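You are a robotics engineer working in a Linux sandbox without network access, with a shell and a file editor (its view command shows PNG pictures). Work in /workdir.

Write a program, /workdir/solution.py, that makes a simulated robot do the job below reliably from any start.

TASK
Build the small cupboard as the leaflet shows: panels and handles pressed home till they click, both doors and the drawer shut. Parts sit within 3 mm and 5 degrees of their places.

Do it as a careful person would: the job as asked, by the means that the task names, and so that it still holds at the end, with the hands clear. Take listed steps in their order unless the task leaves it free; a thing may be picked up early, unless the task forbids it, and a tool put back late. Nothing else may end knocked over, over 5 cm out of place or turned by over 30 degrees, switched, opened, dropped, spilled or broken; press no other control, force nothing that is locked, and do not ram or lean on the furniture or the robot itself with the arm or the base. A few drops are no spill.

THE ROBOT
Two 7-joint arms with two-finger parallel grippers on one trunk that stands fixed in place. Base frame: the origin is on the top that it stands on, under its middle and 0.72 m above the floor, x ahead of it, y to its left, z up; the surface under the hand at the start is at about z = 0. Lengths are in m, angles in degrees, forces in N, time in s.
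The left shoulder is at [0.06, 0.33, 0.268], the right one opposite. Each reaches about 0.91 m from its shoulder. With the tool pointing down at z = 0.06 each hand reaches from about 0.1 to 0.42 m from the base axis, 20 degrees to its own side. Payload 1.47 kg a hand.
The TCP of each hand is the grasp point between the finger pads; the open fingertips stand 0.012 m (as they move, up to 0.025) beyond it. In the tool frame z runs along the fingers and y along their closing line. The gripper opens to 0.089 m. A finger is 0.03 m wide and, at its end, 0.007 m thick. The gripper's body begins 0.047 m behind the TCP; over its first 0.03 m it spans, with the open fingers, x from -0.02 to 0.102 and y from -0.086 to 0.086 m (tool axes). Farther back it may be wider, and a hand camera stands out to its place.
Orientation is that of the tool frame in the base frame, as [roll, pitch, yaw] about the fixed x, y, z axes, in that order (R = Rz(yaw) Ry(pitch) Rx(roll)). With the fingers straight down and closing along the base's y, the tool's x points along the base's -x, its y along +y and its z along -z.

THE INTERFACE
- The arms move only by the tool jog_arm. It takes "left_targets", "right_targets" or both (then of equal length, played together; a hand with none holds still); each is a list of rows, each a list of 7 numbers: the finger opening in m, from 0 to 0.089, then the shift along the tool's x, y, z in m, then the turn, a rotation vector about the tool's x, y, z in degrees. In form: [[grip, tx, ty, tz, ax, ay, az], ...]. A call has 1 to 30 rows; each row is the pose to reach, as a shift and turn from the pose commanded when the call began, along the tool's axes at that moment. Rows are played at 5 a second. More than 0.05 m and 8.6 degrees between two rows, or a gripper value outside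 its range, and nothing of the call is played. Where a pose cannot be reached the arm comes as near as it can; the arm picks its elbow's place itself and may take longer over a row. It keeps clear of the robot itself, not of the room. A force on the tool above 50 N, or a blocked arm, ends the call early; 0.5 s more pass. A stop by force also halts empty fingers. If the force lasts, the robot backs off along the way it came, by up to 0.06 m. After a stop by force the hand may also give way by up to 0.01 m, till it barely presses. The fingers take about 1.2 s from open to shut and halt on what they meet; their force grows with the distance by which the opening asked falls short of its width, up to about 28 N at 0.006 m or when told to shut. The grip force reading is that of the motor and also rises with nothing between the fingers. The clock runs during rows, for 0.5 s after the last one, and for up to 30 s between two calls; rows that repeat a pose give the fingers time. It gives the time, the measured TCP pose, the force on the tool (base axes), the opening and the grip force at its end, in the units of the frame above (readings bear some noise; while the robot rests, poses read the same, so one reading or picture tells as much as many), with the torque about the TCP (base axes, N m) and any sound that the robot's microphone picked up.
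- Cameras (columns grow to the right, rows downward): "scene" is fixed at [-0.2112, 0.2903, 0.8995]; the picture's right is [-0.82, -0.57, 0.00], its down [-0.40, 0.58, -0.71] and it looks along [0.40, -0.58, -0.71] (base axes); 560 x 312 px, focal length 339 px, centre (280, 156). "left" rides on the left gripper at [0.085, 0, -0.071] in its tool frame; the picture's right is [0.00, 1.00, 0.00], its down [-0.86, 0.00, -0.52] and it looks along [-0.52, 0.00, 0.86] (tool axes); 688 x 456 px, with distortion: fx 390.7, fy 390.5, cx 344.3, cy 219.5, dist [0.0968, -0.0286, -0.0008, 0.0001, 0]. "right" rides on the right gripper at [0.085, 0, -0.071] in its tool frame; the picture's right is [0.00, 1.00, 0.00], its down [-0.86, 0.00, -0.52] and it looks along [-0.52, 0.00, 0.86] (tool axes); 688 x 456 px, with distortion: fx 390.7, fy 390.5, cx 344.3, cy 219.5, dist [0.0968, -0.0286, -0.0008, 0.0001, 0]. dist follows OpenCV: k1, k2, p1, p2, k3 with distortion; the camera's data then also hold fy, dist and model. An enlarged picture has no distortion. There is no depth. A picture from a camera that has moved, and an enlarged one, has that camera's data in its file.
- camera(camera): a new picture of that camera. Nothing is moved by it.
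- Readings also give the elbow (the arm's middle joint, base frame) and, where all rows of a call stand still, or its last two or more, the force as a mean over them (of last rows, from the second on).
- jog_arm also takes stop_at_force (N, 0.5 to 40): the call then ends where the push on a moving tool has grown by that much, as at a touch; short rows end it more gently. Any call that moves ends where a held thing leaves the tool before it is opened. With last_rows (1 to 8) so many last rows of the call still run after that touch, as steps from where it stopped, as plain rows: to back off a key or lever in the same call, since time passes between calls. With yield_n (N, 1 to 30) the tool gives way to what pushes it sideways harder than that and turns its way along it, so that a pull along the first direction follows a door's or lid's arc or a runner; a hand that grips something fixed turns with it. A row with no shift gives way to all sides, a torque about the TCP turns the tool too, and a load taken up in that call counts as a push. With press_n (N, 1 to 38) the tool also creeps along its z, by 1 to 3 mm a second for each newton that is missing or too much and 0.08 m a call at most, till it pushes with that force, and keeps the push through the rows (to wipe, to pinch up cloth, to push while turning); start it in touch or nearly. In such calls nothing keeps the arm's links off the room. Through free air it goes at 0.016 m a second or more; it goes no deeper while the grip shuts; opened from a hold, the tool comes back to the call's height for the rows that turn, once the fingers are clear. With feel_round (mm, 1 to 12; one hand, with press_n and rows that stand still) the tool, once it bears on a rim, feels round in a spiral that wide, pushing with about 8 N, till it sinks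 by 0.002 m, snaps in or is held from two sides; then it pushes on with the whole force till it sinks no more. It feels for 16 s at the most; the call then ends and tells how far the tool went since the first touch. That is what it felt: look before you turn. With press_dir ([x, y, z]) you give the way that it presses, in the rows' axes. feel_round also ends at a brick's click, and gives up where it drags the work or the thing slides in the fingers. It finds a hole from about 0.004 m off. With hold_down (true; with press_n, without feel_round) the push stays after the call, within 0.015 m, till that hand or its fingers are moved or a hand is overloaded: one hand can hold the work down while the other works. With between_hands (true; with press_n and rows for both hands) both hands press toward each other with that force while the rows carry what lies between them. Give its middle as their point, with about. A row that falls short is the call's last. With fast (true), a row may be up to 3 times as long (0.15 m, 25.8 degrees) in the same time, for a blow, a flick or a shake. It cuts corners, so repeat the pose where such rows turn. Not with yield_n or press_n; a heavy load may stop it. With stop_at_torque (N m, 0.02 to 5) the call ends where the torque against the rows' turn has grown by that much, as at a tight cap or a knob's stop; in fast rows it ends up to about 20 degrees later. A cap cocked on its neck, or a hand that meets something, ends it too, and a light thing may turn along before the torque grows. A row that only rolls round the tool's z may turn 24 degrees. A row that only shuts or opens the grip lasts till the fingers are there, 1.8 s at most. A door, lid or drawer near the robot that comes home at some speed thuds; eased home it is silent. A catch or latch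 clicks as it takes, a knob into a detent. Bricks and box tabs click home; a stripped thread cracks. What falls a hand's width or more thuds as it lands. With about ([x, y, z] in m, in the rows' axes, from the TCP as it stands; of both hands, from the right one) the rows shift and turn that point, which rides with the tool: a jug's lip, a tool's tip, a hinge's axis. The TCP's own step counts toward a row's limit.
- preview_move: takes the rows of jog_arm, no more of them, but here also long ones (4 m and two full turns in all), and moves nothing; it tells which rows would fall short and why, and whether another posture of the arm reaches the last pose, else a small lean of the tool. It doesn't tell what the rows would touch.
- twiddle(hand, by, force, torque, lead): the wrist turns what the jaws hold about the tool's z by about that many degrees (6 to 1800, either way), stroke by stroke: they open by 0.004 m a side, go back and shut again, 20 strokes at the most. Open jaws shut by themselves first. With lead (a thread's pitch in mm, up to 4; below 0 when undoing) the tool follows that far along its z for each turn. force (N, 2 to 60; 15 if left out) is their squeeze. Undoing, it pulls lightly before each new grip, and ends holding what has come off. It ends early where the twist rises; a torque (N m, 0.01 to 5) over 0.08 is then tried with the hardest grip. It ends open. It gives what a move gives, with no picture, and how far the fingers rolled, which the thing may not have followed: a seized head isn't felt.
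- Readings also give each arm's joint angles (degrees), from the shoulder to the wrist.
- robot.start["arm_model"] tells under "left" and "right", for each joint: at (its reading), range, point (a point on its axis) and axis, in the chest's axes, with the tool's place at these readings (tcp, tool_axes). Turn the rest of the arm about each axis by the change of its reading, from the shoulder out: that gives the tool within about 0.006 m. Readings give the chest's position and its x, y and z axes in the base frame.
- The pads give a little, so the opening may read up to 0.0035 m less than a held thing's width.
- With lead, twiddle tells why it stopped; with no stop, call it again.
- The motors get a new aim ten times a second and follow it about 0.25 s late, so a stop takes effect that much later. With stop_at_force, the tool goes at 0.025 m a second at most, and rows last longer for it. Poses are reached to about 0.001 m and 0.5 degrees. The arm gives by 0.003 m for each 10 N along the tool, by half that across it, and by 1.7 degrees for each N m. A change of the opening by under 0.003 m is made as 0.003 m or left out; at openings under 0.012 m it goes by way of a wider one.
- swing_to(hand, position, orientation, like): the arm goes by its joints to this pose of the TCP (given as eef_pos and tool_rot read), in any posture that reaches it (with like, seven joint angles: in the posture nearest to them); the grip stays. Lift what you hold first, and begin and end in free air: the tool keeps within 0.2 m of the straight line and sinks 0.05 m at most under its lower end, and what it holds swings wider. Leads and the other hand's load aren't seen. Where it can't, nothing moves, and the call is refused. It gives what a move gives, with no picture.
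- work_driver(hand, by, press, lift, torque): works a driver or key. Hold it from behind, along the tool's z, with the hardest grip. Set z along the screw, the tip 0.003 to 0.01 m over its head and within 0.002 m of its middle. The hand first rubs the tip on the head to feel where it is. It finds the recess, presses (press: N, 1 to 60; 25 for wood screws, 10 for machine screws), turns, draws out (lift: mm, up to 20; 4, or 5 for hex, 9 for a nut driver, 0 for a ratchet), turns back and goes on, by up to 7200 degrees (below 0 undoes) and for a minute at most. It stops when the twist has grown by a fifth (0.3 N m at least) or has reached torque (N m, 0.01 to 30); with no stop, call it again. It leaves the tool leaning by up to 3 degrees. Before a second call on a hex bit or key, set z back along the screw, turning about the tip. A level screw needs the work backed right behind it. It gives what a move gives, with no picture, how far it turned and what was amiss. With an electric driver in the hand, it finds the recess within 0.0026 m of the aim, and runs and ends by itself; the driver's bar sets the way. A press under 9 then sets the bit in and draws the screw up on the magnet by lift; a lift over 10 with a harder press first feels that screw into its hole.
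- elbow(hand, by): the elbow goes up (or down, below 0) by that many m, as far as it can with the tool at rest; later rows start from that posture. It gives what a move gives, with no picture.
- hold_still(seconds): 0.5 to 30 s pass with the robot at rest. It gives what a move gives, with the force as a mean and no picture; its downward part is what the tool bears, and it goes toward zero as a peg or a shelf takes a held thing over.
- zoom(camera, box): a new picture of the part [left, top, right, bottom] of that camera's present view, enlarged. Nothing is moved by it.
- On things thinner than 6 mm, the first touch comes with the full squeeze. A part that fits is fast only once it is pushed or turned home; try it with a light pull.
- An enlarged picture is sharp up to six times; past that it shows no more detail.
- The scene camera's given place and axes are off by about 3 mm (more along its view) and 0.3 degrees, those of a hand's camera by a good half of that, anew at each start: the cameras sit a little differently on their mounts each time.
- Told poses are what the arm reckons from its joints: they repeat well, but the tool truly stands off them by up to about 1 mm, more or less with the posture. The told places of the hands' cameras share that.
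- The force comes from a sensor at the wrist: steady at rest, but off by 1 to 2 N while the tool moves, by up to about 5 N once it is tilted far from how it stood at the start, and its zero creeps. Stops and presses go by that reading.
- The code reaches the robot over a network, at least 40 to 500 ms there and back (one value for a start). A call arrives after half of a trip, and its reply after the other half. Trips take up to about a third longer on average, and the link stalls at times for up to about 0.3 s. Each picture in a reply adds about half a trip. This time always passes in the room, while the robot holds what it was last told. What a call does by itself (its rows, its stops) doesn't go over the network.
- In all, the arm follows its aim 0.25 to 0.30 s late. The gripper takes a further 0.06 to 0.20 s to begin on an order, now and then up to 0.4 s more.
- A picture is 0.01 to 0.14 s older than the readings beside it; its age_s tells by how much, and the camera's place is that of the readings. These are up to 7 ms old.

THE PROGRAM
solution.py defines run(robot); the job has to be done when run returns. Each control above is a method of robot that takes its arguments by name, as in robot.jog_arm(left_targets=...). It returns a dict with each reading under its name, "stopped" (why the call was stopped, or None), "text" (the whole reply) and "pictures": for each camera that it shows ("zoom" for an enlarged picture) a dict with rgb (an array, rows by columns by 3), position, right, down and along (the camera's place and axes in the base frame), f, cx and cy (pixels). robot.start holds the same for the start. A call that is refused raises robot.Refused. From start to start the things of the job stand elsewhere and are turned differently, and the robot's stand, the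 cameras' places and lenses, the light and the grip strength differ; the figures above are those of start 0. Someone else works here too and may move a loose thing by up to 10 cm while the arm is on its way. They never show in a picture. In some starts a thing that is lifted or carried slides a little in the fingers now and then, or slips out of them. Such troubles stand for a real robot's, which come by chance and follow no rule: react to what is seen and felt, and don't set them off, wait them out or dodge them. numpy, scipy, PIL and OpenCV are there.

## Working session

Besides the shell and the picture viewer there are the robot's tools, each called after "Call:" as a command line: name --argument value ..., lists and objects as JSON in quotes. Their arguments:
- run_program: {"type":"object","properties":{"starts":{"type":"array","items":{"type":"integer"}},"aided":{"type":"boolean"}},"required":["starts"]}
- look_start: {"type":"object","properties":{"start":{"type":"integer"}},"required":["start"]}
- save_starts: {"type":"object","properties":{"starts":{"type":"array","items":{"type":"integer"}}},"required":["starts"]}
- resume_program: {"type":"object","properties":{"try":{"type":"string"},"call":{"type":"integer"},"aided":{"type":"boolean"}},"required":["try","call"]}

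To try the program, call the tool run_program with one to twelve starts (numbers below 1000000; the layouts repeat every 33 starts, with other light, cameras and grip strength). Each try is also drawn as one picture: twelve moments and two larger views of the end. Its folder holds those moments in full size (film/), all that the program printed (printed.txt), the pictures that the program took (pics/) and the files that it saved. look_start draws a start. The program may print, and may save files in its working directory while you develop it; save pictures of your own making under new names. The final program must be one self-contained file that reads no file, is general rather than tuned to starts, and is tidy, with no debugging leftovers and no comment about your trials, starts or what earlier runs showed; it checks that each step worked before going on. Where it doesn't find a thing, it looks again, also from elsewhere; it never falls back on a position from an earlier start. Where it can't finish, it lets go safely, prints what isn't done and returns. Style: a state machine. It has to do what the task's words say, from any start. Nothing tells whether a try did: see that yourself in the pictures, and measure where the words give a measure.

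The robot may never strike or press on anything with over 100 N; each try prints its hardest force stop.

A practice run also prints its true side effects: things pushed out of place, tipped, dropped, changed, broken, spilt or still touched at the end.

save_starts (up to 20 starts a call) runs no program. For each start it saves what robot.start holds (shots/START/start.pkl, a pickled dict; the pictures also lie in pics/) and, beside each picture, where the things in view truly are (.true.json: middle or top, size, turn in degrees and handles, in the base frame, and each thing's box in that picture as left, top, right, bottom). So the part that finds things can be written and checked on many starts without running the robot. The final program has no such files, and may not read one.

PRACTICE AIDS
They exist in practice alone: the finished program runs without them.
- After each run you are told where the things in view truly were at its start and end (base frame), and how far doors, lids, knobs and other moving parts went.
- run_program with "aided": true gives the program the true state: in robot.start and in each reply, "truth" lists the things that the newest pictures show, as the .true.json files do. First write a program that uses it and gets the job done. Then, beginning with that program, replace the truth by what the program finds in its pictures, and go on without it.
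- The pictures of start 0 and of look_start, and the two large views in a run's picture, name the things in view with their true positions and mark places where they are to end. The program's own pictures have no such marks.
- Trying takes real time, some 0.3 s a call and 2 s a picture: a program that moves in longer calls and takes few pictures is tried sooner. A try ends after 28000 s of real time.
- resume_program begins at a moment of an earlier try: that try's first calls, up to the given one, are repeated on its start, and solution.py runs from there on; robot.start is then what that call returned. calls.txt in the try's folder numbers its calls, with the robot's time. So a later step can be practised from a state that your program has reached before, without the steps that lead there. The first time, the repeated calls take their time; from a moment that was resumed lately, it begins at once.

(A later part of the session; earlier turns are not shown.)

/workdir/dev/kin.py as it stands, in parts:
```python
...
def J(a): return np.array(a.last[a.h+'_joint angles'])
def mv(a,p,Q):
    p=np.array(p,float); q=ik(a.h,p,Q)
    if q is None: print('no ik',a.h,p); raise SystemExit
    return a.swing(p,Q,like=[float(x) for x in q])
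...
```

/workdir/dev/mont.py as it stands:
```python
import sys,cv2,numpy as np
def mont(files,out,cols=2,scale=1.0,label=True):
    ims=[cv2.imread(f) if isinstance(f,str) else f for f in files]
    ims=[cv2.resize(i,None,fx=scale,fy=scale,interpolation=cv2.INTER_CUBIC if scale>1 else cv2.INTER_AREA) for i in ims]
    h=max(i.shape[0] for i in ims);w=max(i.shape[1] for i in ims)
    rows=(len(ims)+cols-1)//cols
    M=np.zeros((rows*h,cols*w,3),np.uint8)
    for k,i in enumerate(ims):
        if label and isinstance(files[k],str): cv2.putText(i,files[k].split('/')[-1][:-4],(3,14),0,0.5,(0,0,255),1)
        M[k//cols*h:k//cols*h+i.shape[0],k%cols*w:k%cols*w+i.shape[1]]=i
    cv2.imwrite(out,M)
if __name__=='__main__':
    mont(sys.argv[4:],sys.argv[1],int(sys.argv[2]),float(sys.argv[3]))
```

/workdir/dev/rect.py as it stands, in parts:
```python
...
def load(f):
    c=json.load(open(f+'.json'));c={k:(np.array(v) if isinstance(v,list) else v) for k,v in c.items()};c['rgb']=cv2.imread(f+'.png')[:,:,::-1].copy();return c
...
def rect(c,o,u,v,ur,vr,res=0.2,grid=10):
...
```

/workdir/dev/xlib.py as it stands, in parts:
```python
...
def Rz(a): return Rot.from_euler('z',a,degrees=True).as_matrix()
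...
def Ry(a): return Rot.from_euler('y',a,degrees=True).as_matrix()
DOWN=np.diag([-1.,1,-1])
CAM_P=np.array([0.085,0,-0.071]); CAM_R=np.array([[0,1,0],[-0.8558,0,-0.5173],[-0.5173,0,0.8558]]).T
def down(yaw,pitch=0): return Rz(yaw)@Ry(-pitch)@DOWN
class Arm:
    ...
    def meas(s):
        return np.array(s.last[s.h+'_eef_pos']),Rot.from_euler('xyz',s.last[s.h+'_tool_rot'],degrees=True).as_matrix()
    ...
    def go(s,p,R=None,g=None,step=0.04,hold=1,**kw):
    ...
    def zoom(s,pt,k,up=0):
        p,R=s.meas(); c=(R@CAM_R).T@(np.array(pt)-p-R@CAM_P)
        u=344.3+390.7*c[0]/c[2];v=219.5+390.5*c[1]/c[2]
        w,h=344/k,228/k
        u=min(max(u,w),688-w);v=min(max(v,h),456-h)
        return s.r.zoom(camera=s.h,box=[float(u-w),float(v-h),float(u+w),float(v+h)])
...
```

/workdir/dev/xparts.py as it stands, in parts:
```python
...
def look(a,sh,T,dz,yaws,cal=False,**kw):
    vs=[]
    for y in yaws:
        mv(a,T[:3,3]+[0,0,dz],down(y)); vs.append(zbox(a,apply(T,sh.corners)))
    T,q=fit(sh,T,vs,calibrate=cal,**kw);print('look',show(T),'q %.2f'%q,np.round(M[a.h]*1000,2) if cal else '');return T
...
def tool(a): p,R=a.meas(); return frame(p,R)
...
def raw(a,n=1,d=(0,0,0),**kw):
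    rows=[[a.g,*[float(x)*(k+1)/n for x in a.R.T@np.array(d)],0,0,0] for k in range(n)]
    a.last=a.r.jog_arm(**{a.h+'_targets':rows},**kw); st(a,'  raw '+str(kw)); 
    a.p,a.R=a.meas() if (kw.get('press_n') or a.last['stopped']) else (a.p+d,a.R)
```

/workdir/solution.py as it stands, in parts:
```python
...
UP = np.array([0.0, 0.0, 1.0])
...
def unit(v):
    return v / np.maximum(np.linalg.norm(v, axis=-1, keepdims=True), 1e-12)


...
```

```bash
cd /workdir; cat runs/010_start40/printed.txt | cut -c1-200 | head -90; ls runs/010_start40/pics
```

```text
small cupboard plinth [([0.278, 0.104, 0.014], 173.0, 0)]
left small pink door [([0.327, 0.151, 0.071], 173.0, 0)]
right small pink door [([0.241, 0.162, 0.071], 173.0, 0)]
small drawer [([0.586, -0.331, 0.027], 84.0, 0)]
tall back panel [([0.271, 0.052, 0.073], 173.0, 0)]
tall side panel [([0.196, 0.114, 0.072], 173.0, 0), ([0.359, 0.093, 0.072], 173.0, 0)]
door handle [([0.467, -0.264, 0.009], -69.0, 0), ([0.371, -0.429, 0.009], -155.0, 0)]
small cupboard shelf [([0.174, -0.118, 0.015], 175.0, 0)]
low back panel [([0.308, 0.341, 0.044], -97.0, 0)]
low side panel [([0.261, 0.409, 0.044], 173.0, 0), ([0.246, 0.286, 0.044], 173.0, 0)]
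small cupboard top [([0.392, -0.09, 0.016], -15.0, 0)]
carrying handle [([0.197, -0.338, 0.008], 115.0, 97)]
packing insert [([0.362, 0.335, 0.014], -97.0, 0)]
  raw {'stop_at_force': 3} 227.0 [0.2724, 0.0514, 0.1553] [179.8, 0.1, -7.4] F [-0.3, 0.2, 0.6] T [0.03, -0.02, 0.0] w 0.0 stopped in row 3 (left hand): the force on the too 
  raw {'press_n': 10} 228.8 [0.2728, 0.0507, 0.1549] [179.6, 0.0, -7.4] F [-1.12, 1.2, 8.98] T [0.07, 0.09, -0.03] w 0.0  
  raw {'press_n': 15} 230.7 [0.2724, 0.0502, 0.154] [179.6, 0.1, -7.4] F [-4.26, 2.54, 14.2] T [0.1, 0.15, 0.04] w 0.0  {'heard': 'snap'}
off left [-0.0005  0.0002 -0.0069]
off left [-0.0005  0.0002 -0.007 ]
look 172.9 -119.0 0.0 yaw 174.86 tilt 0.00 q 0.90 [ 0.52  1.15 -3.4  -5.67  2.75  1.55]
==== clip 0
look 472.6 -261.4 0.0 yaw -68.88 tilt 0.00 q 0.95 
   err [ 0.01 -0.15 -0.1 ] 0.22
grip 269.5 [0.4726, -0.2612, 0.032] [-179.9, 0.2, 111.1] F [0.45, 0.35, -0.33] T [-0.03, 0.06, 0.0] w 0.0164  
[-0.14  0.05 32.  ]
lift 271.5 [0.4723, -0.2617, 0.2524] [-179.9, 0.2, 111.1] F [0.6, 0.1, -0.6] T [0.0, 0.09, -0.01] w 0.0164  
moved 275.8 [0.2591, 0.1589, 0.2146] [180.0, -0.1, -7.3] F [0.1, -0.2, -0.2] T [0.03, 0.0, 0.0] w 0.0164  
door 242.6 161.2 22.0 yaw 172.70 tilt 0.00 | 255.4 158.9 22.0 yaw 172.56 tilt 0.00 0.923728813559322
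   err [-0.31 -0.24  0.2 ] 0.10
   err [-0.31 -0.24  0.1 ] 0.10
seat z 0.1344
  raw {'stop_at_force': 3} 282.7 [0.259, 0.1587, 0.1405] [180.0, -0.1, -7.3] F [0.1, 0.0, 0.9] T [0.0, 0.02, -0.01] w 0.0164 stopped in row 5 (right hand): the force on the to 
  raw {'press_n': 6} 284.6 [0.2594, 0.1599, 0.1405] [-179.7, -0.4, -7.3] F [-0.38, -0.4, 5.12] T [-0.04, -0.1, -0.01] w 0.0164  
  raw {'press_n': 10} 286.4 [0.2596, 0.1609, 0.1405] [-179.5, -0.6, -7.3] F [-0.39, -0.95, 9.36] T [-0.02, -0.15, -0.02] w 0.0164  
  raw {'press_n': 15} 288.3 [0.2601, 0.1619, 0.1404] [-179.3, -0.7, -7.3] F [-1.04, -0.97, 13.91] T [-0.06, -0.18, -0.02] w 0.0164  
  raw {'press_n': 20} 290.1 [0.2601, 0.1631, 0.1403] [-179.2, -0.9, -7.1] F [-1.17, -1.46, 18.82] T [-0.11, -0.26, 0.09] w 0.0164  
  raw {'press_n': 30} 292.0 [0.2609, 0.1665, 0.1374] [-178.7, -1.2, -6.8] F [-1.64, -1.23, 26.38] T [-0.2, -0.26, 0.17] w 0.0172  
open 294.2 [0.261, 0.1664, 0.1374] [-178.7, -1.3, -6.8] F [0.33, -0.02, 0.18] T [0.01, 0.02, -0.01] w 0.04  
off right [ 0.001  -0.0063 -0.021 ]
off right [ 0.0005 -0.0062 -0.0209]
   truth left small pink door [0.327, 0.151, 0.071] 173.0 0
   truth right small pink door [0.242, 0.162, 0.071] 173.0 0
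   truth door handle [0.263, 0.167, 0.115] 173.0 10
   truth door handle [0.371, -0.429, 0.009] -155.0 0
==== clip 1
look 372.6 -436.6 0.0 yaw -155.25 tilt 0.00 q 0.97 
   err [0.32 0.17 0.3 ] 0.21
   err [-0.68 -0.03  0.3 ] 0.21
grip 314.9 [0.3722, -0.4367, 0.0318] [179.8, 0.0, 24.7] F [0.53, 0.07, 0.01] T [0.0, 0.07, -0.01] w 0.0  
[ 0.41 -0.11 31.8 ]
lift 317.0 [0.3718, -0.436, 0.2523] [179.8, 0.0, 24.7] F [0.2, 0.0, -0.2] T [0.02, 0.03, -0.01] w 0.0  
moved 320.1 [0.3103, 0.1526, 0.2144] [179.7, -0.1, -7.4] F [0.2, 0.0, -0.1] T [0.02, 0.02, -0.01] w 0.0  
door 327.9 150.3 22.0 yaw 172.70 tilt 0.00 | 329.6 149.4 22.0 yaw 172.89 tilt 0.00 1.0
   err [ 0.32 -0.38  0.2 ] 0.10
   err [-0.88  0.62 -0.1 ] 0.10
seat z 0.13419999999999999
  raw {'stop_at_force': 3} 327.0 [0.31, 0.1528, 0.1389] [180.0, 0.1, -7.4] F [0.1, 0.0, 0.4] T [-0.01, 0.0, -0.01] w 0.0 stopped in row 5 (right hand): the force on the to 
  raw {'press_n': 6} 328.8 [0.3102, 0.1543, 0.1389] [-179.8, 0.0, -7.3] F [-0.64, -0.33, 5.39] T [-0.05, 0.09, -0.03] w 0.0  
  raw {'press_n': 10} 330.7 [0.3103, 0.1547, 0.1389] [-179.6, 0.0, -7.3] F [-1.42, -0.54, 9.34] T [-0.04, 0.08, -0.04] w 0.0  
  raw {'press_n': 15} 332.6 [0.3106, 0.1558, 0.139] [-179.4, 0.0, -7.3] F [-1.27, -0.51, 14.14] T [-0.1, 0.14, -0.04] w 0.0  
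  raw {'press_n': 20} 334.4 [0.3107, 0.1575, 0.1391] [-179.1, -0.1, -7.3] F [-1.79, -0.6, 18.83] T [-0.07, 0.14, -0.05] w 0.0  
  raw {'press_n': 30} 336.2 [0.3111, 0.1609, 0.1391] [-178.5, -0.1, -7.2] F [-3.86, -0.23, 27.71] T [-0.05, 0.16, -0.05] w 0.0  
open 338.9 [0.3112, 0.1607, 0.1387] [-178.5, -0.1, -7.2] F [0.29, 0.11, 0.63] T [-0.05, 0.0, 0.01] w 0.04  
off right [-0.0005 -0.0055 -0.0219]
off right [-0.0005 -0.0055 -0.0222]
   truth left small pink door [0.328, 0.151, 0.071] 173.0 0
   truth right small pink door [0.242, 0.162, 0.071] 173.0 0
   truth door handle [0.263, 0.167, 0.115] 173.0 10
   truth door handle [0.441, -0.445, 0.009] -151.0 0
==== shelf
look 173.1 -119.0 0.0 yaw 174.84 tilt 0.00 q 0.85 
   err [0.   0.38 0.3 ] 0.15
   err [ 0.3  -0.42  0.2 ] 0.15
grip 354.2 [0.173, -0.1194, 0.048] [179.9, -0.1, 85.0] F [0.08, -0.41, 0.52] T [0.06, -0.04, -0.02] w 0.012  
[ 0.07  0.38 48.  ]
lift 356.5 [0.1734, -0.119, 0.2479] [179.9, -0.1, 84.9] F [-0.13, -0.44, -0.88] T [0.03, -0.05, 0.0] w 0.012  
moved 358.6 [0.2785, 0.1036, 0.2497] [179.9, 0.1, 82.8] F [0.4, -0.2, -0.7] T [0.05, 0.06, -0.01] w 0.012  
   truth small cupboard shelf [0.28, 0.104, 0.217] 173.0 0
   err [0.15 0.32 0.4 ] 0.17
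   err [0.15 0.42 0.3 ] 0.17
seat z 0.16999999999999998
  raw {'stop_at_force': 4} 365.1 [0.278, 0.1037, 0.176] [179.9, 0.2, 82.8] F [0.0, -0.4, -1.6] T [0.03, 0.01, 0.02] w 0.012 stopped in row 4 (right hand): the force on the to 
  raw {'press_n': 6} 367.0 [0.2781, 0.104, 0.176] [179.9, 0.3, 82.9] F [-2.89, -3.11, 4.33] T [-0.15, 0.08, 0.01] w 0.012  
  raw {'press_n': 10} 368.9 [0.2788, 0.1043, 0.1746] [-179.8, -0.2, 82.8] F [-2.16, -3.18, 7.08] T [0.09, 0.26, 0.02] w 0.012  
  raw {'press_n': 15} 370.7 [0.2796, 0.1056, 0.1738] [180.0, -0.6, 82.9] F [-2.74, -4.58, 12.3] T [0.17, 0.26, 0.04] w 0.012  
  raw {'press_n': 20} 372.6 [0.2795, 0.1057, 0.1737] [179.9, -0.7, 82.9] F [-3.18, -6.47, 17.71] T [0.09, 0.18, 0.05] w 0.012  
  raw {'press_n': 30} 374.4 [0.2796, 0.1058, 0.1736] [179.8, -0.7, 82.9] F [-5.31, -10.22, 27.35] T [-0.12, 0.26, 0.04] w 0.012  
  raw {'press_n': 38} 376.3 [0.2809, 0.1087, 0.1727] [179.5, -1.3, 82.9] F [-4.18, -7.83, 34.24] T [-0.17, 0.18, 0.03] w 0.012  
open 379.0 [0.2809, 0.1086, 0.173] [179.5, -1.0, 82.9] F [0.29, -0.12, 0.29] T [0.01, 0.03, 0.0] w 0.0395  
off right [-0.0009 -0.0034 -0.0249]
off right [-0.0009 -0.0033 -0.0251]
175_scene.json
175_scene.png
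187_zoom.json
187_zoom.png
189_zoom.json
189_zoom.png
192_zoom.json
192_zoom.png
194_zoom.json
194_zoom.png
197_zoom.json
197_zoom.png
200_zoom.json
200_zoom.png
208_zoom.json
208_zoom.png
223_right.json
223_right.png
226_zoom.json
226_zoom.png
228_zoom.json
228_zoom.png
238_zoom.json
238_zoom.png
253_right.json
253_right.png
257_zoom.json
257_zoom.png
265_right.json
265_right.png
267_right.json
267_right.png
283_right.json
283_right.png
```

```bash
cd /workdir; P=runs/010_start40/pics; python3 dev/mont.py dev/m.png 3 0.8 $P/197_zoom.png $P/200_zoom.png $P/208_zoom.png $P/223_right.png $P/257_zoom.png $P/283_right.png
```

```text
(no output)
```

View /workdir/dev/m.png

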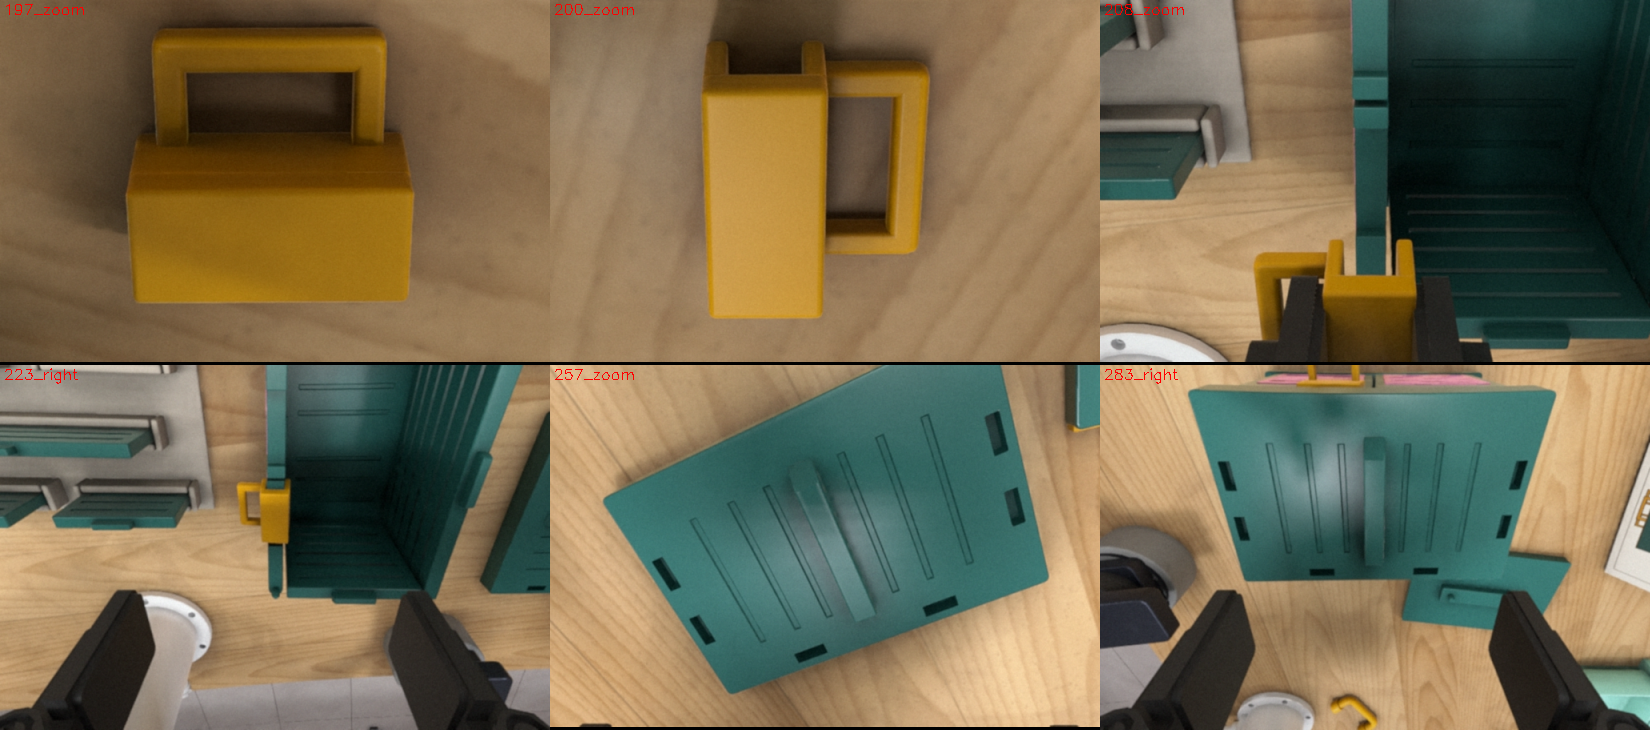

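```bash
cd /workdir; cat dev/dv.py dev/rect.py; python3 - <<'E'
import pickle
L=pickle.load(open('runs/008_start7/log.pkl','rb'))
for i,(h,t,p,T) in enumerate(L): print(i,h,t['name'],end=' | ')
E
```

```text
import sys,pickle,glob; sys.path.insert(0,'/workdir/dev')
for f in sorted(glob.glob('/workdir/src/0[1-3]*.py')): exec(open(f).read())
from mont import mont
np.set_printoptions(precision=2,suppress=True,linewidth=170)
def draw(view,shape,pose,others=(),im=None,found=True):
    im=view.rgb[:,:,::-1].copy() if im is None else im
    i,pl,o=outline(shape,pose,view.pose[:3,3],others)
    for p in view.project(apply(pose,pl)):
        if np.all(np.abs(p)<5000): cv2.circle(im,tuple(np.int32(p*16)),24,(0,0,255),-1,cv2.LINE_AA,4)
    return im
def tpose(t,z=0): return flat(t['centre'][0],t['centre'][1],t['yaw'],z)
def show(T): return '%.2f %.2f %.2f yaw %.2f tilt %.2f'%(*(T[:3,3]*1000),yaw_of(T),tilt_of(T))
def shapefit(build,par,pose,views,iters=(2,1,0.7,0.5),others=(),freez=False):
    keys=list(par);x=np.r_[np.zeros(3),[par[k] for k in keys]];x0=x.copy()
    P=lambda x: pose@flat(x[0]*MM,x[1]*MM,x[2])
    for reach in iters:
        sh=build(**dict(zip(keys,x[3:])));T=P(x)
        D=[]
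        for k in range(len(keys)):
            for eps in (1e-3,-1e-3):
                y=x[3:].copy();y[k]+=eps;s2=build(**dict(zip(keys,y)))
                if len(s2.point)==len(sh.point): break
            D.append(((s2.point-sh.point)/eps,(s2.radius-sh.radius)/eps))
        E=[]
        for v in views:
            idx,pl,out=outline(sh,T,v.pose[:3,3],others)
            e=find_edges(v,sh,T,reach*MM,others)
            j=np.array([np.argmin(np.linalg.norm(pl-p,axis=1)) for p in e[0]],int)
            E.append((e,np.array([d[0][idx[j]]+d[1][idx[j]][:,None]*out[j] for d in D])))
        xb=x.copy()
        def mis(x): return np.concatenate([np.sum((v.project(apply(P(x),e[0]+np.tensordot(x[3:]-xb[3:],d,1)))-e[1])*e[2],1) for v,(e,d) in zip(views,E)])/MM
        x=least_squares(lambda x:np.r_[mis(x),0.03*(x-x0)],x,loss='cauchy',f_scale=0.3*reach).x
    m=mis(x);print({k:round(float(a),2) for k,a in zip(keys,x[3:])},'| pose',show(P(x)),'| mad %.2f in %.2f'%(np.median(np.abs(m)),np.mean(np.abs(m)<0.5)))
    return build(**dict(zip(keys,x[3:]))),P(x)
import json,cv2,numpy as np
def load(f):
    c=json.load(open(f+'.json'));c={k:(np.array(v) if isinstance(v,list) else v) for k,v in c.items()};c['rgb']=cv2.imread(f+'.png')[:,:,::-1].copy();return c
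def proj(c,P):
    d=P-c['position'];z=d@c['along'];x=d@c['right']/z;y=d@c['down']/z
    if 'dist' in c:
        k1,k2,p1,p2,k3=c['dist'];r=x*x+y*y;s=1+k1*r+k2*r*r
        x,y=x*s+2*p1*x*y+p2*(r+2*x*x),y*s+p1*(r+2*y*y)+2*p2*x*y
    return np.stack([c['cx']+c['f']*x-0.5,c['cy']+c.get('fy',c['f'])*y-0.5],-1)
def rect(c,o,u,v,ur,vr,res=0.2,grid=10):
    a=np.arange(ur[0],ur[1],res);b=np.arange(vr[1],vr[0],-res)
    P=np.array(o)+a[None,:,None]*np.array(u)/1000+b[:,None,None]*np.array(v)/1000
    m=proj(c,P).astype(np.float32)
    im=cv2.remap(c['rgb'][:,:,::-1],m[...,0],m[...,1],cv2.INTER_CUBIC)
    raw=im.copy()
    if grid:
        ov=im.copy()
        for x in np.arange(np.ceil(ur[0]/grid)*grid,ur[1],grid):
            X=int(round((x-ur[0])/res));cv2.line(ov,(X,0),(X,im.shape[0]),(255,255,255),1);cv2.putText(im,'%d'%x,(X+1,10),0,0.35,(0,0,255),1)
        for y in np.arange(np.ceil(vr[0]/grid)*grid,vr[1],grid):
            Y=int(round((vr[1]-y)/res));cv2.line(ov,(0,Y),(im.shape[1],Y),(255,255,255),1);cv2.putText(im,'%d'%y,(0,Y-1),0,0.35,(0,0,255),1)
        im=cv2.addWeighted(im,0.8,ov,0.2,0)
    return im,raw,a,b
def teal(raw):
    f=raw.astype(float)+4;return (f[...,1]-f[...,2])/(f[...,1]+f[...,2])
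def runs(mask,a):
    d=np.diff(mask.astype(int));return [round(float((a[i]+a[i+1])/2),1) for i in np.nonzero(d)[0]]
0 left small cupboard plinth | 1 left small cupboard plinth | 2 left small cupboard plinth | 3 left small cupboard plinth | 4 left tall back panel | 5 left tall back panel | 6 left tall back panel | 7 left tall side panel | 8 left tall side panel | 9 left tall side panel | 10 left right small pink door | 11 left right small pink door | 12 left right small pink door | 13 left left small pink door | 14 left left small pink door | 15 left left small pink door | 16 left low back panel | 17 left low back panel | 18 left low back panel | 19 left low side panel | 20 left low side panel | 21 left low side panel | 22 right small cupboard plinth | 23 right small cupboard plinth | 24 right small cupboard plinth | 25 right small cupboard plinth | 26 right small cupboard shelf | 27 right small cupboard shelf | 28 right small cupboard shelf | 29 right small cupboard top | 30 right small cupboard top | 31 right small cupboard top | 32 right small cupboard top | 33 right door handle | 34 right door handle | 35 right door handle | 36 right small drawer | 37 right small drawer | 38 right small drawer | 39 right small drawer | 40 right carrying handle | 41 right carrying handle | 42 right carrying handle | 
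```

```bash
cd /workdir; cat > dev/t3.py <<'E'
exec(open('dev/dv.py').read())
L=pickle.load(open('runs/008_start7/log.pkl','rb'))
ims=[L[i][2]['rgb'][:,:,::-1] for i in (10,11,13,29,30,40,41,42,36)]
ims=[cv2.resize(cv2.copyMakeBorder(i,0,max(0,456-i.shape[0]),0,max(0,688-i.shape[1]),0)[:456,:688],None,fx=0.85,fy=0.85) for i in ims]
cv2.imwrite('dev/m.png',np.vstack([np.hstack(ims[k:k+3]) for k in (0,3,6)]))
E
python3 dev/t3.py
```

```text
(no output)
```

View /workdir/dev/m.png

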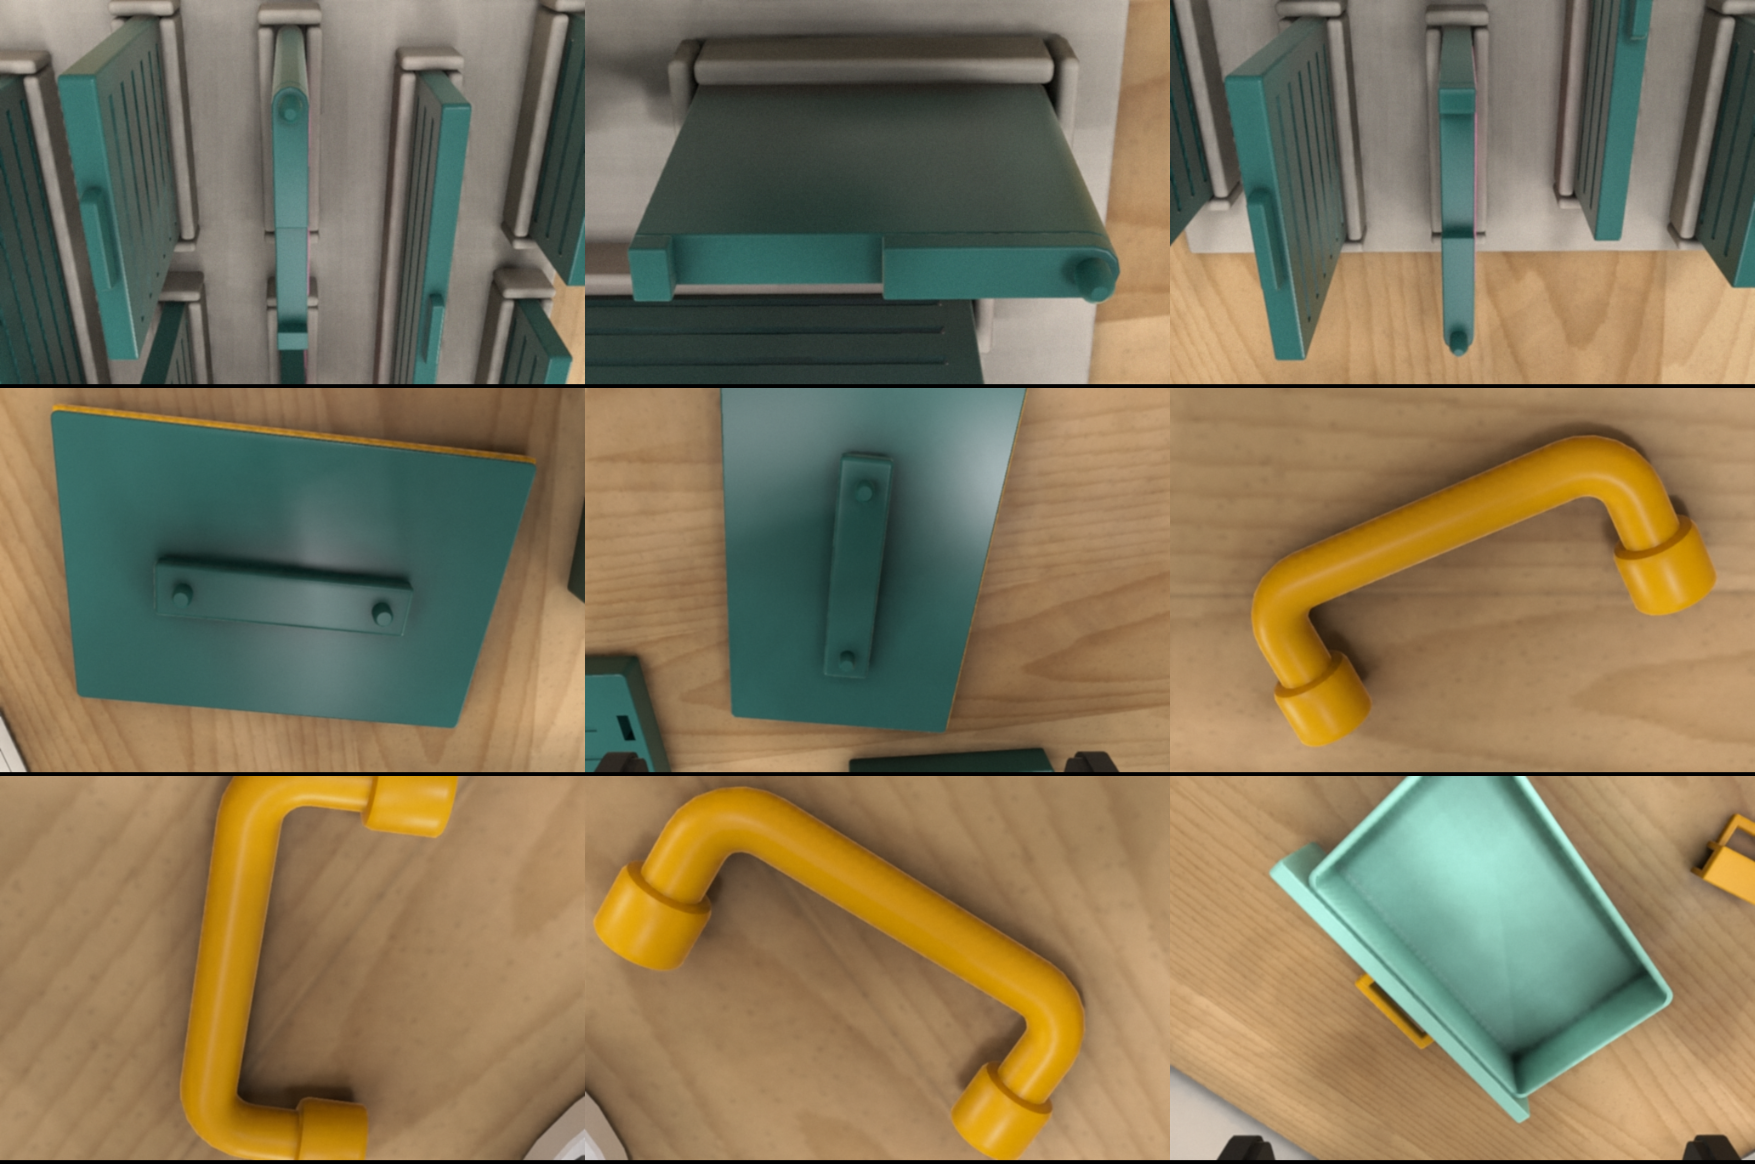

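```bash
cd /workdir
cat > dev/x8.py <<'E'
def run(robot):
    L,R=Arm(robot,'left'),Arm(robot,'right')
    print(robot.start['arm_model']['right'])
    log=[]
    mv(R,[0.3,-0.4,0.35],down(180)); mv(L,[0.35,0.3,0.35],down(180))
    for tag,yaw in (('front',90),('side',0)):
        mv(R,[0.4,-0.15,0.33],down(yaw))
        Rl=Rz(90)@Ry(-58.85)@DOWN
        p=np.array([0.4,0.3,0.42])-Rl@CAM_P
        mv(L,p,Rl); print(J(L))
        for g in ((0.089,0.035,0.01) if tag=='front' else (0.01,)):
            R.go(R.p,g=g,hold=6)
            log.append((tag,g,tool(R),robot.zoom(camera='left',box=[150,60,540,360])['pictures']['zoom']))
    pickle.dump(log,open('grip.pkl','wb'))
    mv(L,[0.3,0.45,0.35],down(180))
    R.go(R.p,g=0.0)
    data=[]
    for (x,y,yaw,pitch) in [(0.12,-0.56,100,0),(0.25,-0.55,180,0),(0.25,-0.55,60,0),(0.4,-0.6,140,0),(0.55,-0.62,150,0),(0.62,-0.7,150,0),(0.4,-0.6,140,40)]:
        mv(R,R.p*[1,1,0]+[0,0,0.2],R.R); mv(R,[x,y,0.2],down(yaw,pitch)); mv(R,[x,y,0.05],down(yaw,pitch))
        raw(R,8,(0,0,-0.04),stop_at_force=2)
        p0=R.p.copy(); R.go(p0+[0,0,0.003],hold=2)
        u=unit(np.array([x-.06,y+.33,0]));v=np.cross(UP,u)
        for d in [(0,0,0.002),(0,0,-0.004),(0,0,-0.008),-0.003*u-0.008*UP,-0.003*u+0.002*v-0.008*UP,(0,0,0.003)]:
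            R.go(p0+d,hold=4,step=0.002); r=R.last
            data.append((R.p.copy(),R.R.copy(),tool(R),J(R),r.get('right_mean force'),r['right_torque']))
            e=R.meas()[0]-R.p;F=np.array(r.get('right_mean force',r['right_ft_force']))
            print('   defl u v z',np.round(np.array([e@u,e@v,e[2]])*1000,1),'F',np.round([F@u,F@v,F[2]],1),r['right_torque'])
    print(r['text'])
    pickle.dump(data,open('push.pkl','wb'))
    mv(R,R.p*[1,1,0]+[0,0,0.2],R.R)
E
cat dev/xlib.py dev/kin.py src/0[123]*.py dev/xparts.py dev/x8.py > solution.py
```

```text
(no output)
```

Call:
run_program --starts '[7]' --aided true

```text
start 7: the program ran to its end; ended at 183 s after 94 calls; force stops 0; side effects: none; picture: runs/011_start7/film.png
truly, at the start (base frame, m): small cupboard plinth middle [0.279, 0.104, 0.014], turned 173.0 degrees; left small pink door middle [0.371, 0.396, 0.065], turned -97.0 degrees; right small pink door middle [0.357, 0.273, 0.065], turned -97.0 degrees; small drawer middle [0.586, -0.331, 0.027], turned 84.0 degrees; tall back panel middle [0.473, 0.322, 0.066], turned -97.0 degrees; tall side panel middle [0.426, 0.39, 0.066], turned 173.0 degrees; tall side panel middle [0.411, 0.266, 0.066], turned 173.0 degrees; door handle middle [0.467, -0.264, 0.009], turned -69.0 degrees; door handle middle [0.371, -0.429, 0.009], turned -155.0 degrees; small cupboard shelf middle [0.174, -0.118, 0.015], turned 175.0 degrees; low back panel middle [0.309, 0.341, 0.044], turned -97.0 degrees; low side panel middle [0.262, 0.409, 0.044], turned 173.0 degrees; low side panel middle [0.247, 0.286, 0.044], turned 173.0 degrees; small cupboard top middle [0.392, -0.09, 0.016], turned -15.0 degrees; carrying handle middle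 [0.197, -0.338, 0.008], turned 115.0 degrees; packing insert middle [0.364, 0.334, 0.014], turned -97.0 degrees
truly, at the end (base frame, m): small cupboard plinth middle [0.279, 0.104, 0.014], turned 173.0 degrees; left small pink door middle [0.371, 0.396, 0.065], turned -97.0 degrees; right small pink door middle [0.357, 0.273, 0.065], turned -97.0 degrees; small drawer middle [0.586, -0.331, 0.027], turned 84.0 degrees; tall back panel middle [0.473, 0.322, 0.066], turned -97.0 degrees; tall side panel middle [0.426, 0.39, 0.066], turned 173.0 degrees; tall side panel middle [0.411, 0.266, 0.066], turned 173.0 degrees; door handle middle [0.467, -0.264, 0.009], turned -69.0 degrees; door handle middle [0.371, -0.429, 0.009], turned -155.0 degrees; small cupboard shelf middle [0.174, -0.118, 0.015], turned 175.0 degrees; low back panel middle [0.309, 0.341, 0.044], turned -97.0 degrees; low side panel middle [0.262, 0.409, 0.044], turned 173.0 degrees; low side panel middle [0.247, 0.286, 0.044], turned 173.0 degrees; small cupboard top middle [0.392, -0.09, 0.016], turned -15.0 degrees; carrying handle middle [0.197, -0.338, 0.008], turned 115.0 degrees; packing insert middle [0.364, 0.334, 0.014], turned -97.0 degrees
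efl u v z [ 0.3 -0.1 -0. ] F [ 0.2 -0.1 -0. ] [0.0, 0.04, 0.0]
  raw {'stop_at_force': 2} 127.2 [0.5499, -0.6202, 0.0098] [179.9, 0.0, -30.1] F [0.0, -0.1, 0.1] T [0.01, 0.01, 0.0] w 0.0  
   defl u v z [-0.1  0.1 -0.4] F [ 0.1 -0.   0.1] [0.01, 0.01, 0.0]
   defl u v z [0.  0.  0.3] F [ 0.3  0.1 -0.3] [-0.01, 0.06, 0.0]
   defl u v z [-0.1  0.   0.8] F [ 0.3 -0.2 -0. ] [0.07, 0.03, 0.0]
   defl u v z [ 0.2 -0.2  0.3] F [ 0.3 -0.2 -0.1] [0.06, 0.04, 0.0]
   defl u v z [0.4 0.3 0.3] F [ 0.1 -0.3 -0.2] [0.04, -0.01, 0.0]
   defl u v z [-0.2 -0.3  0.5] F [ 0.  -0.1 -0.2] [0.0, 0.0, 0.0]
  raw {'stop_at_force': 2} 146.9 [0.6197, -0.6999, 0.0096] [179.9, 0.0, -30.0] F [0.3, -0.4, -0.1] T [0.05, 0.05, -0.01] w 0.0  
   defl u v z [ 0.1 -0.2 -0. ] F [ 0.1 -0.  -0.1] [0.01, 0.0, 0.0]
   defl u v z [-0.1 -0.1 -0.1] F [ 0.3  0.1 -0.2] [-0.01, 0.04, 0.0]
   defl u v z [ 0.2 -0.3  0.4] F [ 0.1 -0.2 -0.3] [0.02, 0.0, 0.0]
   defl u v z [-0.4 -0.1  0.2] F [ 0.3  0.1 -0.3] [0.03, 0.04, 0.0]
   defl u v z [-0.1 -0.6  0.2] F [ 0.1  0.2 -0.4] [-0.03, 0.01, 0.0]
   defl u v z [-0.5 -0.2  0.2] F [ 0.  -0.  -0.5] [-0.01, 0.01, 0.0]
  raw {'stop_at_force': 2} 167.4 [0.4006, -0.5999, 0.0104] [-179.9, 39.9, -39.8] F [-0.3, 0.3, -1.5] T [0.05, 0.07, 0.01] w 0.0  
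   defl u v z [-0.3 -0.3 -0. ] F [-0.3  0.3 -1.6] [0.04, 0.1, 0.04]
   defl u v z [ 0.  -0.2  0.2] F [-0.3  0.3 -1.1] [0.02, 0.07, 0.03]
   defl u v z [ 0.1 -0.2  0.3] F [-0.2  0.2 -1.5] [0.06, 0.09, 0.02]
   defl u v z [ 0.2  0.3 -0.1] F [ 0.   0.3 -1.6] [0.05, 0.12, 0.04]
   defl u v z [ 0.  -0.2 -0.3] F [-0.2  0.5 -1.6] [0.03, 0.13, 0.05]
   defl u v z [ 0.4 -0.3 -0.5] F [-0.3  0.3 -1.5] [0.04, 0.12, 0.04]
clock: 181.3
left_eef_pos: [0.3003, 0.4499, 0.3498]
left_tool_rot: [180.0, 0.2, -0.1]
left_ft_force: [0.0, -0.1, -0.1]
left_mean force: [0.32, -0.06, 0.08]
left_torque: [0.01, -0.01, 0.01]
left_width: 0.0888
left_finger_force: 0.0
left_joint angles: [-25.1, -40.5, -0.8, 131.4, -0.6, 89.3, -25.8]
left_elbow: [-0.0759, 0.2669, 0.5249]
right_eef_pos: [0.4001, -0.6005, 0.0125]
right_tool_rot: [-179.9, 39.9, -39.8]
right_ft_force: [0.2, 0.4, -1.5]
right_mean force: [-0.01, 0.45, -1.47]
right_torque: [0.04, 0.12, 0.04]
right_width: 0.0
right_finger_force: 21.3
right_joint angles: [-38.2, 43.8, -0.8, 92.2, 1.2, 83.9, 0.3]
right_elbow: [0.2479, -0.479, 0.4431]
right joints allow a turn about the tool's z of: [210.0, -220.0]
chest position: [0.0001, -0.0, 0.268]
chest axes: [[1.0, 0.0, 0.0], [0.0, 1.0, 0.0], [0.0, 0.0, 1.0]]
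```

```bash
cd /workdir; cat runs/011_start7/printed.txt | cut -c1-900 | head -36
```

```text
{'at': [42.48, -13.03, -3.92, 118.36, -0.88, 74.7, -141.1], 'range': [[-175.0, 175.0], [-116.0, 118.0], [-175.0, 175.0], [-3.0, 181.0], [-175.0, 175.0], [-95.0, 178.0], [-175.0, 175.0]], 'point': [[0.06, -0.33, 0.0], [0.06, -0.33, 0.0], [0.0113, -0.3746, 0.2855], [0.0513, -0.3428, 0.2973], [0.3251, -0.1235, 0.2813], [0.3251, -0.1235, 0.2813], [0.3841, -0.0757, 0.1842]], 'axis': [[0.0, 0.0, 1.0], [-0.6754, 0.7375, 0.0], [-0.1663, -0.1523, 0.9743], [-0.6247, 0.7808, 0.0154], [0.7504, 0.6056, -0.2649], [-0.6279, 0.7783, 0.0007], [-0.0012, -0.0001, -1.0]], 'slides': [False, False, False, False, False, False, False], 'tcp': [0.384, -0.0758, 0.0344], 'tool_axes': [[-1.0, 0.0001, 0.0012], [0.0001, 1.0, -0.0001], [-0.0012, -0.0001, -1.0]]}
[ 23.8 -20.4   0.9 116.1 -54.6 107.6 -71.7]
[ 23.7 -20.5   0.9 116.2 -54.6 107.6 -71.6]
  raw {'stop_at_force': 2} 42.4 [0.12, -0.5595, 0.0099] [180.0, 0.0, -79.9] F [0.3, 0.0, 0.0] T [0.0, 0.06, 0.0] w 0.0  
   defl u v z [-0.3  0.1  0.4] F [ 0.3  0.4 -0.2] [0.03, 0.08, 0.0]
   defl u v z [-0.1 -0.1  0.1] F [ 0.   0.2 -0.1] [0.0, 0.05, 0.0]
   defl u v z [-0.5  0.1  0.2] F [0.2 0.  0. ] [0.0, 0.02, 0.0]
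   defl u v z [ 0.1 -0.2  0.3] F [ 0.1  0.  -0. ] [0.01, 0.03, 0.0]
   defl u v z [-0.2  0.2 -0.1] F [0.2 0.1 0.2] [0.03, 0.03, 0.0]
   defl u v z [-0.5  0.2 -0.3] F [ 0.1  0.  -0.4] [0.02, 0.01, 0.0]
  raw {'stop_at_force': 2} 63.4 [0.2499, -0.5495, 0.0095] [-180.0, 0.1, -0.1] F [0.1, -0.4, -0.1] T [0.05, 0.01, 0.0] w 0.0  
   defl u v z [-0.2  0.4  0.5] F [ 0.1 -0.1 -0.1] [0.02, 0.01, -0.01]
   defl u v z [-0.   0.3  0.5] F [0.2 0.3 0.1] [-0.01, 0.04, 0.0]
   defl u v z [ 0.1  0.2 -0.1] F [0.3 0.2 0.1] [-0.01, 0.03, 0.0]
   defl u v z [-0.2  0.1 -0.3] F [ 0.3  0.1 -0.1] [0.02, 0.04, 0.0]
   defl u v z [ 0.1 -0.2 -0.2] F [0.3 0.  0.1] [0.04, 0.06, 0.0]
   defl u v z [-0.1  0.1 -0. ] F [ 0.2 -0.1 -0.2] [0.02, 0.0, 0.0]
  raw {'stop_at_force': 2} 85.2 [0.2498, -0.5499, 0.0099] [179.9, 0.0, -120.0] F [0.1, -0.1, 0.0] T [0.02, 0.02, -0.01] w 0.0  
   defl u v z [-0.  -0.4  0.6] F [ 0.2  0.2 -0.1] [0.01, 0.06, 0.0]
   defl u v z [-0.1 -0.2  0.4] F [ 0.2  0.1 -0.1] [-0.02, 0.02, 0.0]
   defl u v z [ 0.  -0.3 -0.3] F [ 0.2 -0.1  0.2] [0.02, 0.01, -0.01]
   defl u v z [-0.2 -0.  -0. ] F [ 0.2  0.  -0.1] [0.01, 0.02, -0.01]
   defl u v z [-0.  -0.3 -0.1] F [-0.  -0.2  0.1] [0.0, -0.04, 0.0]
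   defl u v z [ 0.4  0.3 -0.4] F [ 0.3 -0.2 -0.2] [0.04, 0.03, -0.01]
  raw {'stop_at_force': 2} 106.0 [0.3997, -0.5997, 0.0101] [179.9, 0.1, -40.0] F [0.1, 0.2, 0.1] T [-0.02, 0.01, 0.0] w 0.0  
   defl u v z [ 0.   0.  -0.3] F [ 0.2  0.1 -0. ] [0.0, 0.03, 0.0]
   defl u v z [-0.1  0.2 -0.5] F [-0.  -0.2  0.1] [0.03, -0.02, 0.0]
   defl u v z [-0.1  0.   0.1] F [ 0.3 -0.  -0. ] [0.02, 0.03, 0.0]
   defl u v z [ 0.1 -0.2 -0. ] F [ 0.3 -0.2 -0. ] [0.06, 0.04, 0.0]
   defl u v z [-0.   0.2 -0. ] F [ 0.1  0.  -0.1] [0.03, 0.02, 0.0]
   defl u v z [ 0.3 -0.1 -0. ] F [ 0.2 -0.1 -0. ] [0.0, 0.04, 0.0]
  raw {'stop_at_force': 2} 127.2 [0.5499, -0.6202, 0.0098] [179.9, 0.0, -30.1] F [0.0, -0.1, 0.1] T [0.01, 0.01, 0.0] w 0.0  
   defl u v z [-0.1  0.1 -0.4] F [ 0.1 -0.   0.1] [0.01, 0.01, 0.0]
   defl u v z [0.  0.  0.3] F [ 0.3  0.1 -0.3] [-0.01, 0.06, 0.0]
   defl u v z [-0.1  0.   0.8] F [ 0.3 -0.2 -0. ] [0.07, 0.03, 0.0]
   defl u v z [ 0.2 -0.2  0.3] F [ 0.3 -0.2 -0.1] [0.06, 0.04, 0.0]
```

View /workdir/runs/011_start7/film.png

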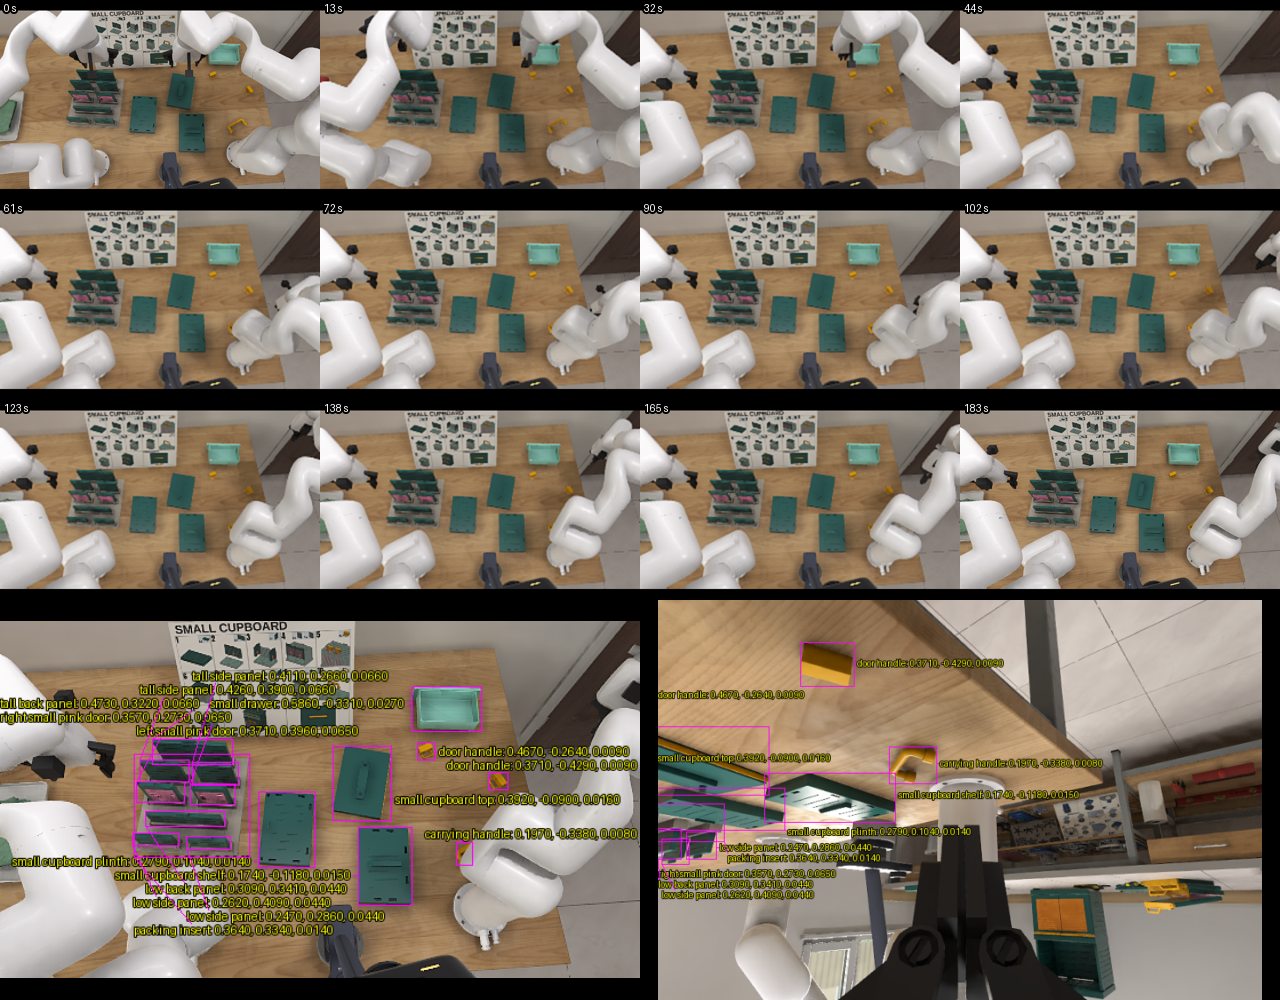

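```bash
cd /workdir; python3 - <<'E'
import re
s=open('dev/x8.py').read()
a=s.index("    for tag,yaw in"); b=s.index("    mv(L,[0.3,0.45,0.35]")
s=s[:a]+s[b:]
s=s.replace("[(0.12,-0.56,100,0),(0.25,-0.55,180,0),(0.25,-0.55,60,0),(0.4,-0.6,140,0),(0.55,-0.62,150,0),(0.62,-0.7,150,0),(0.4,-0.6,140,40)]","[(0.29,-0.25,190,0),(0.29,-0.25,100,0),(0.44,-0.36,180,0),(0.279,0.104,180,0),(0.5,0.09,90,0),(0.44,-0.36,180,40)]")
s=s.replace("[x,y,0.05]","[x,y,0.06]").replace("raw(R,8,(0,0,-0.04)","raw(R,10,(0,0,-0.05)").replace("    print(r['text'])\n","").replace("    print(robot.start['arm_model']['right'])\n","").replace('0.2]','0.3]')
open('dev/x8b.py','w').write(s)
E
cat dev/xlib.py dev/kin.py src/0[123]*.py dev/xparts.py dev/x8b.py > solution.py
cat > dev/t4.py <<'E'
exec(open('dev/dv.py').read())
import rect
L=pickle.load(open('runs/011_start7/grip.pkl','rb'))
ims=[]
for tag,g,T,p in L:
    c={k:(np.array(v) if isinstance(v,(list,tuple)) else v) for k,v in p.items()}
    u=T[:3,1] if tag=='front' else T[:3,0]
    im=rect.rect(c,T[:3,3],u,-T[:3,2],(-100,120),(-40,230),res=0.5,grid=20)[0]
    ims.append(im)
cv2.imwrite('dev/m.png',np.hstack(ims))
E
python3 dev/t4.py
```

```text
(no output)
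```

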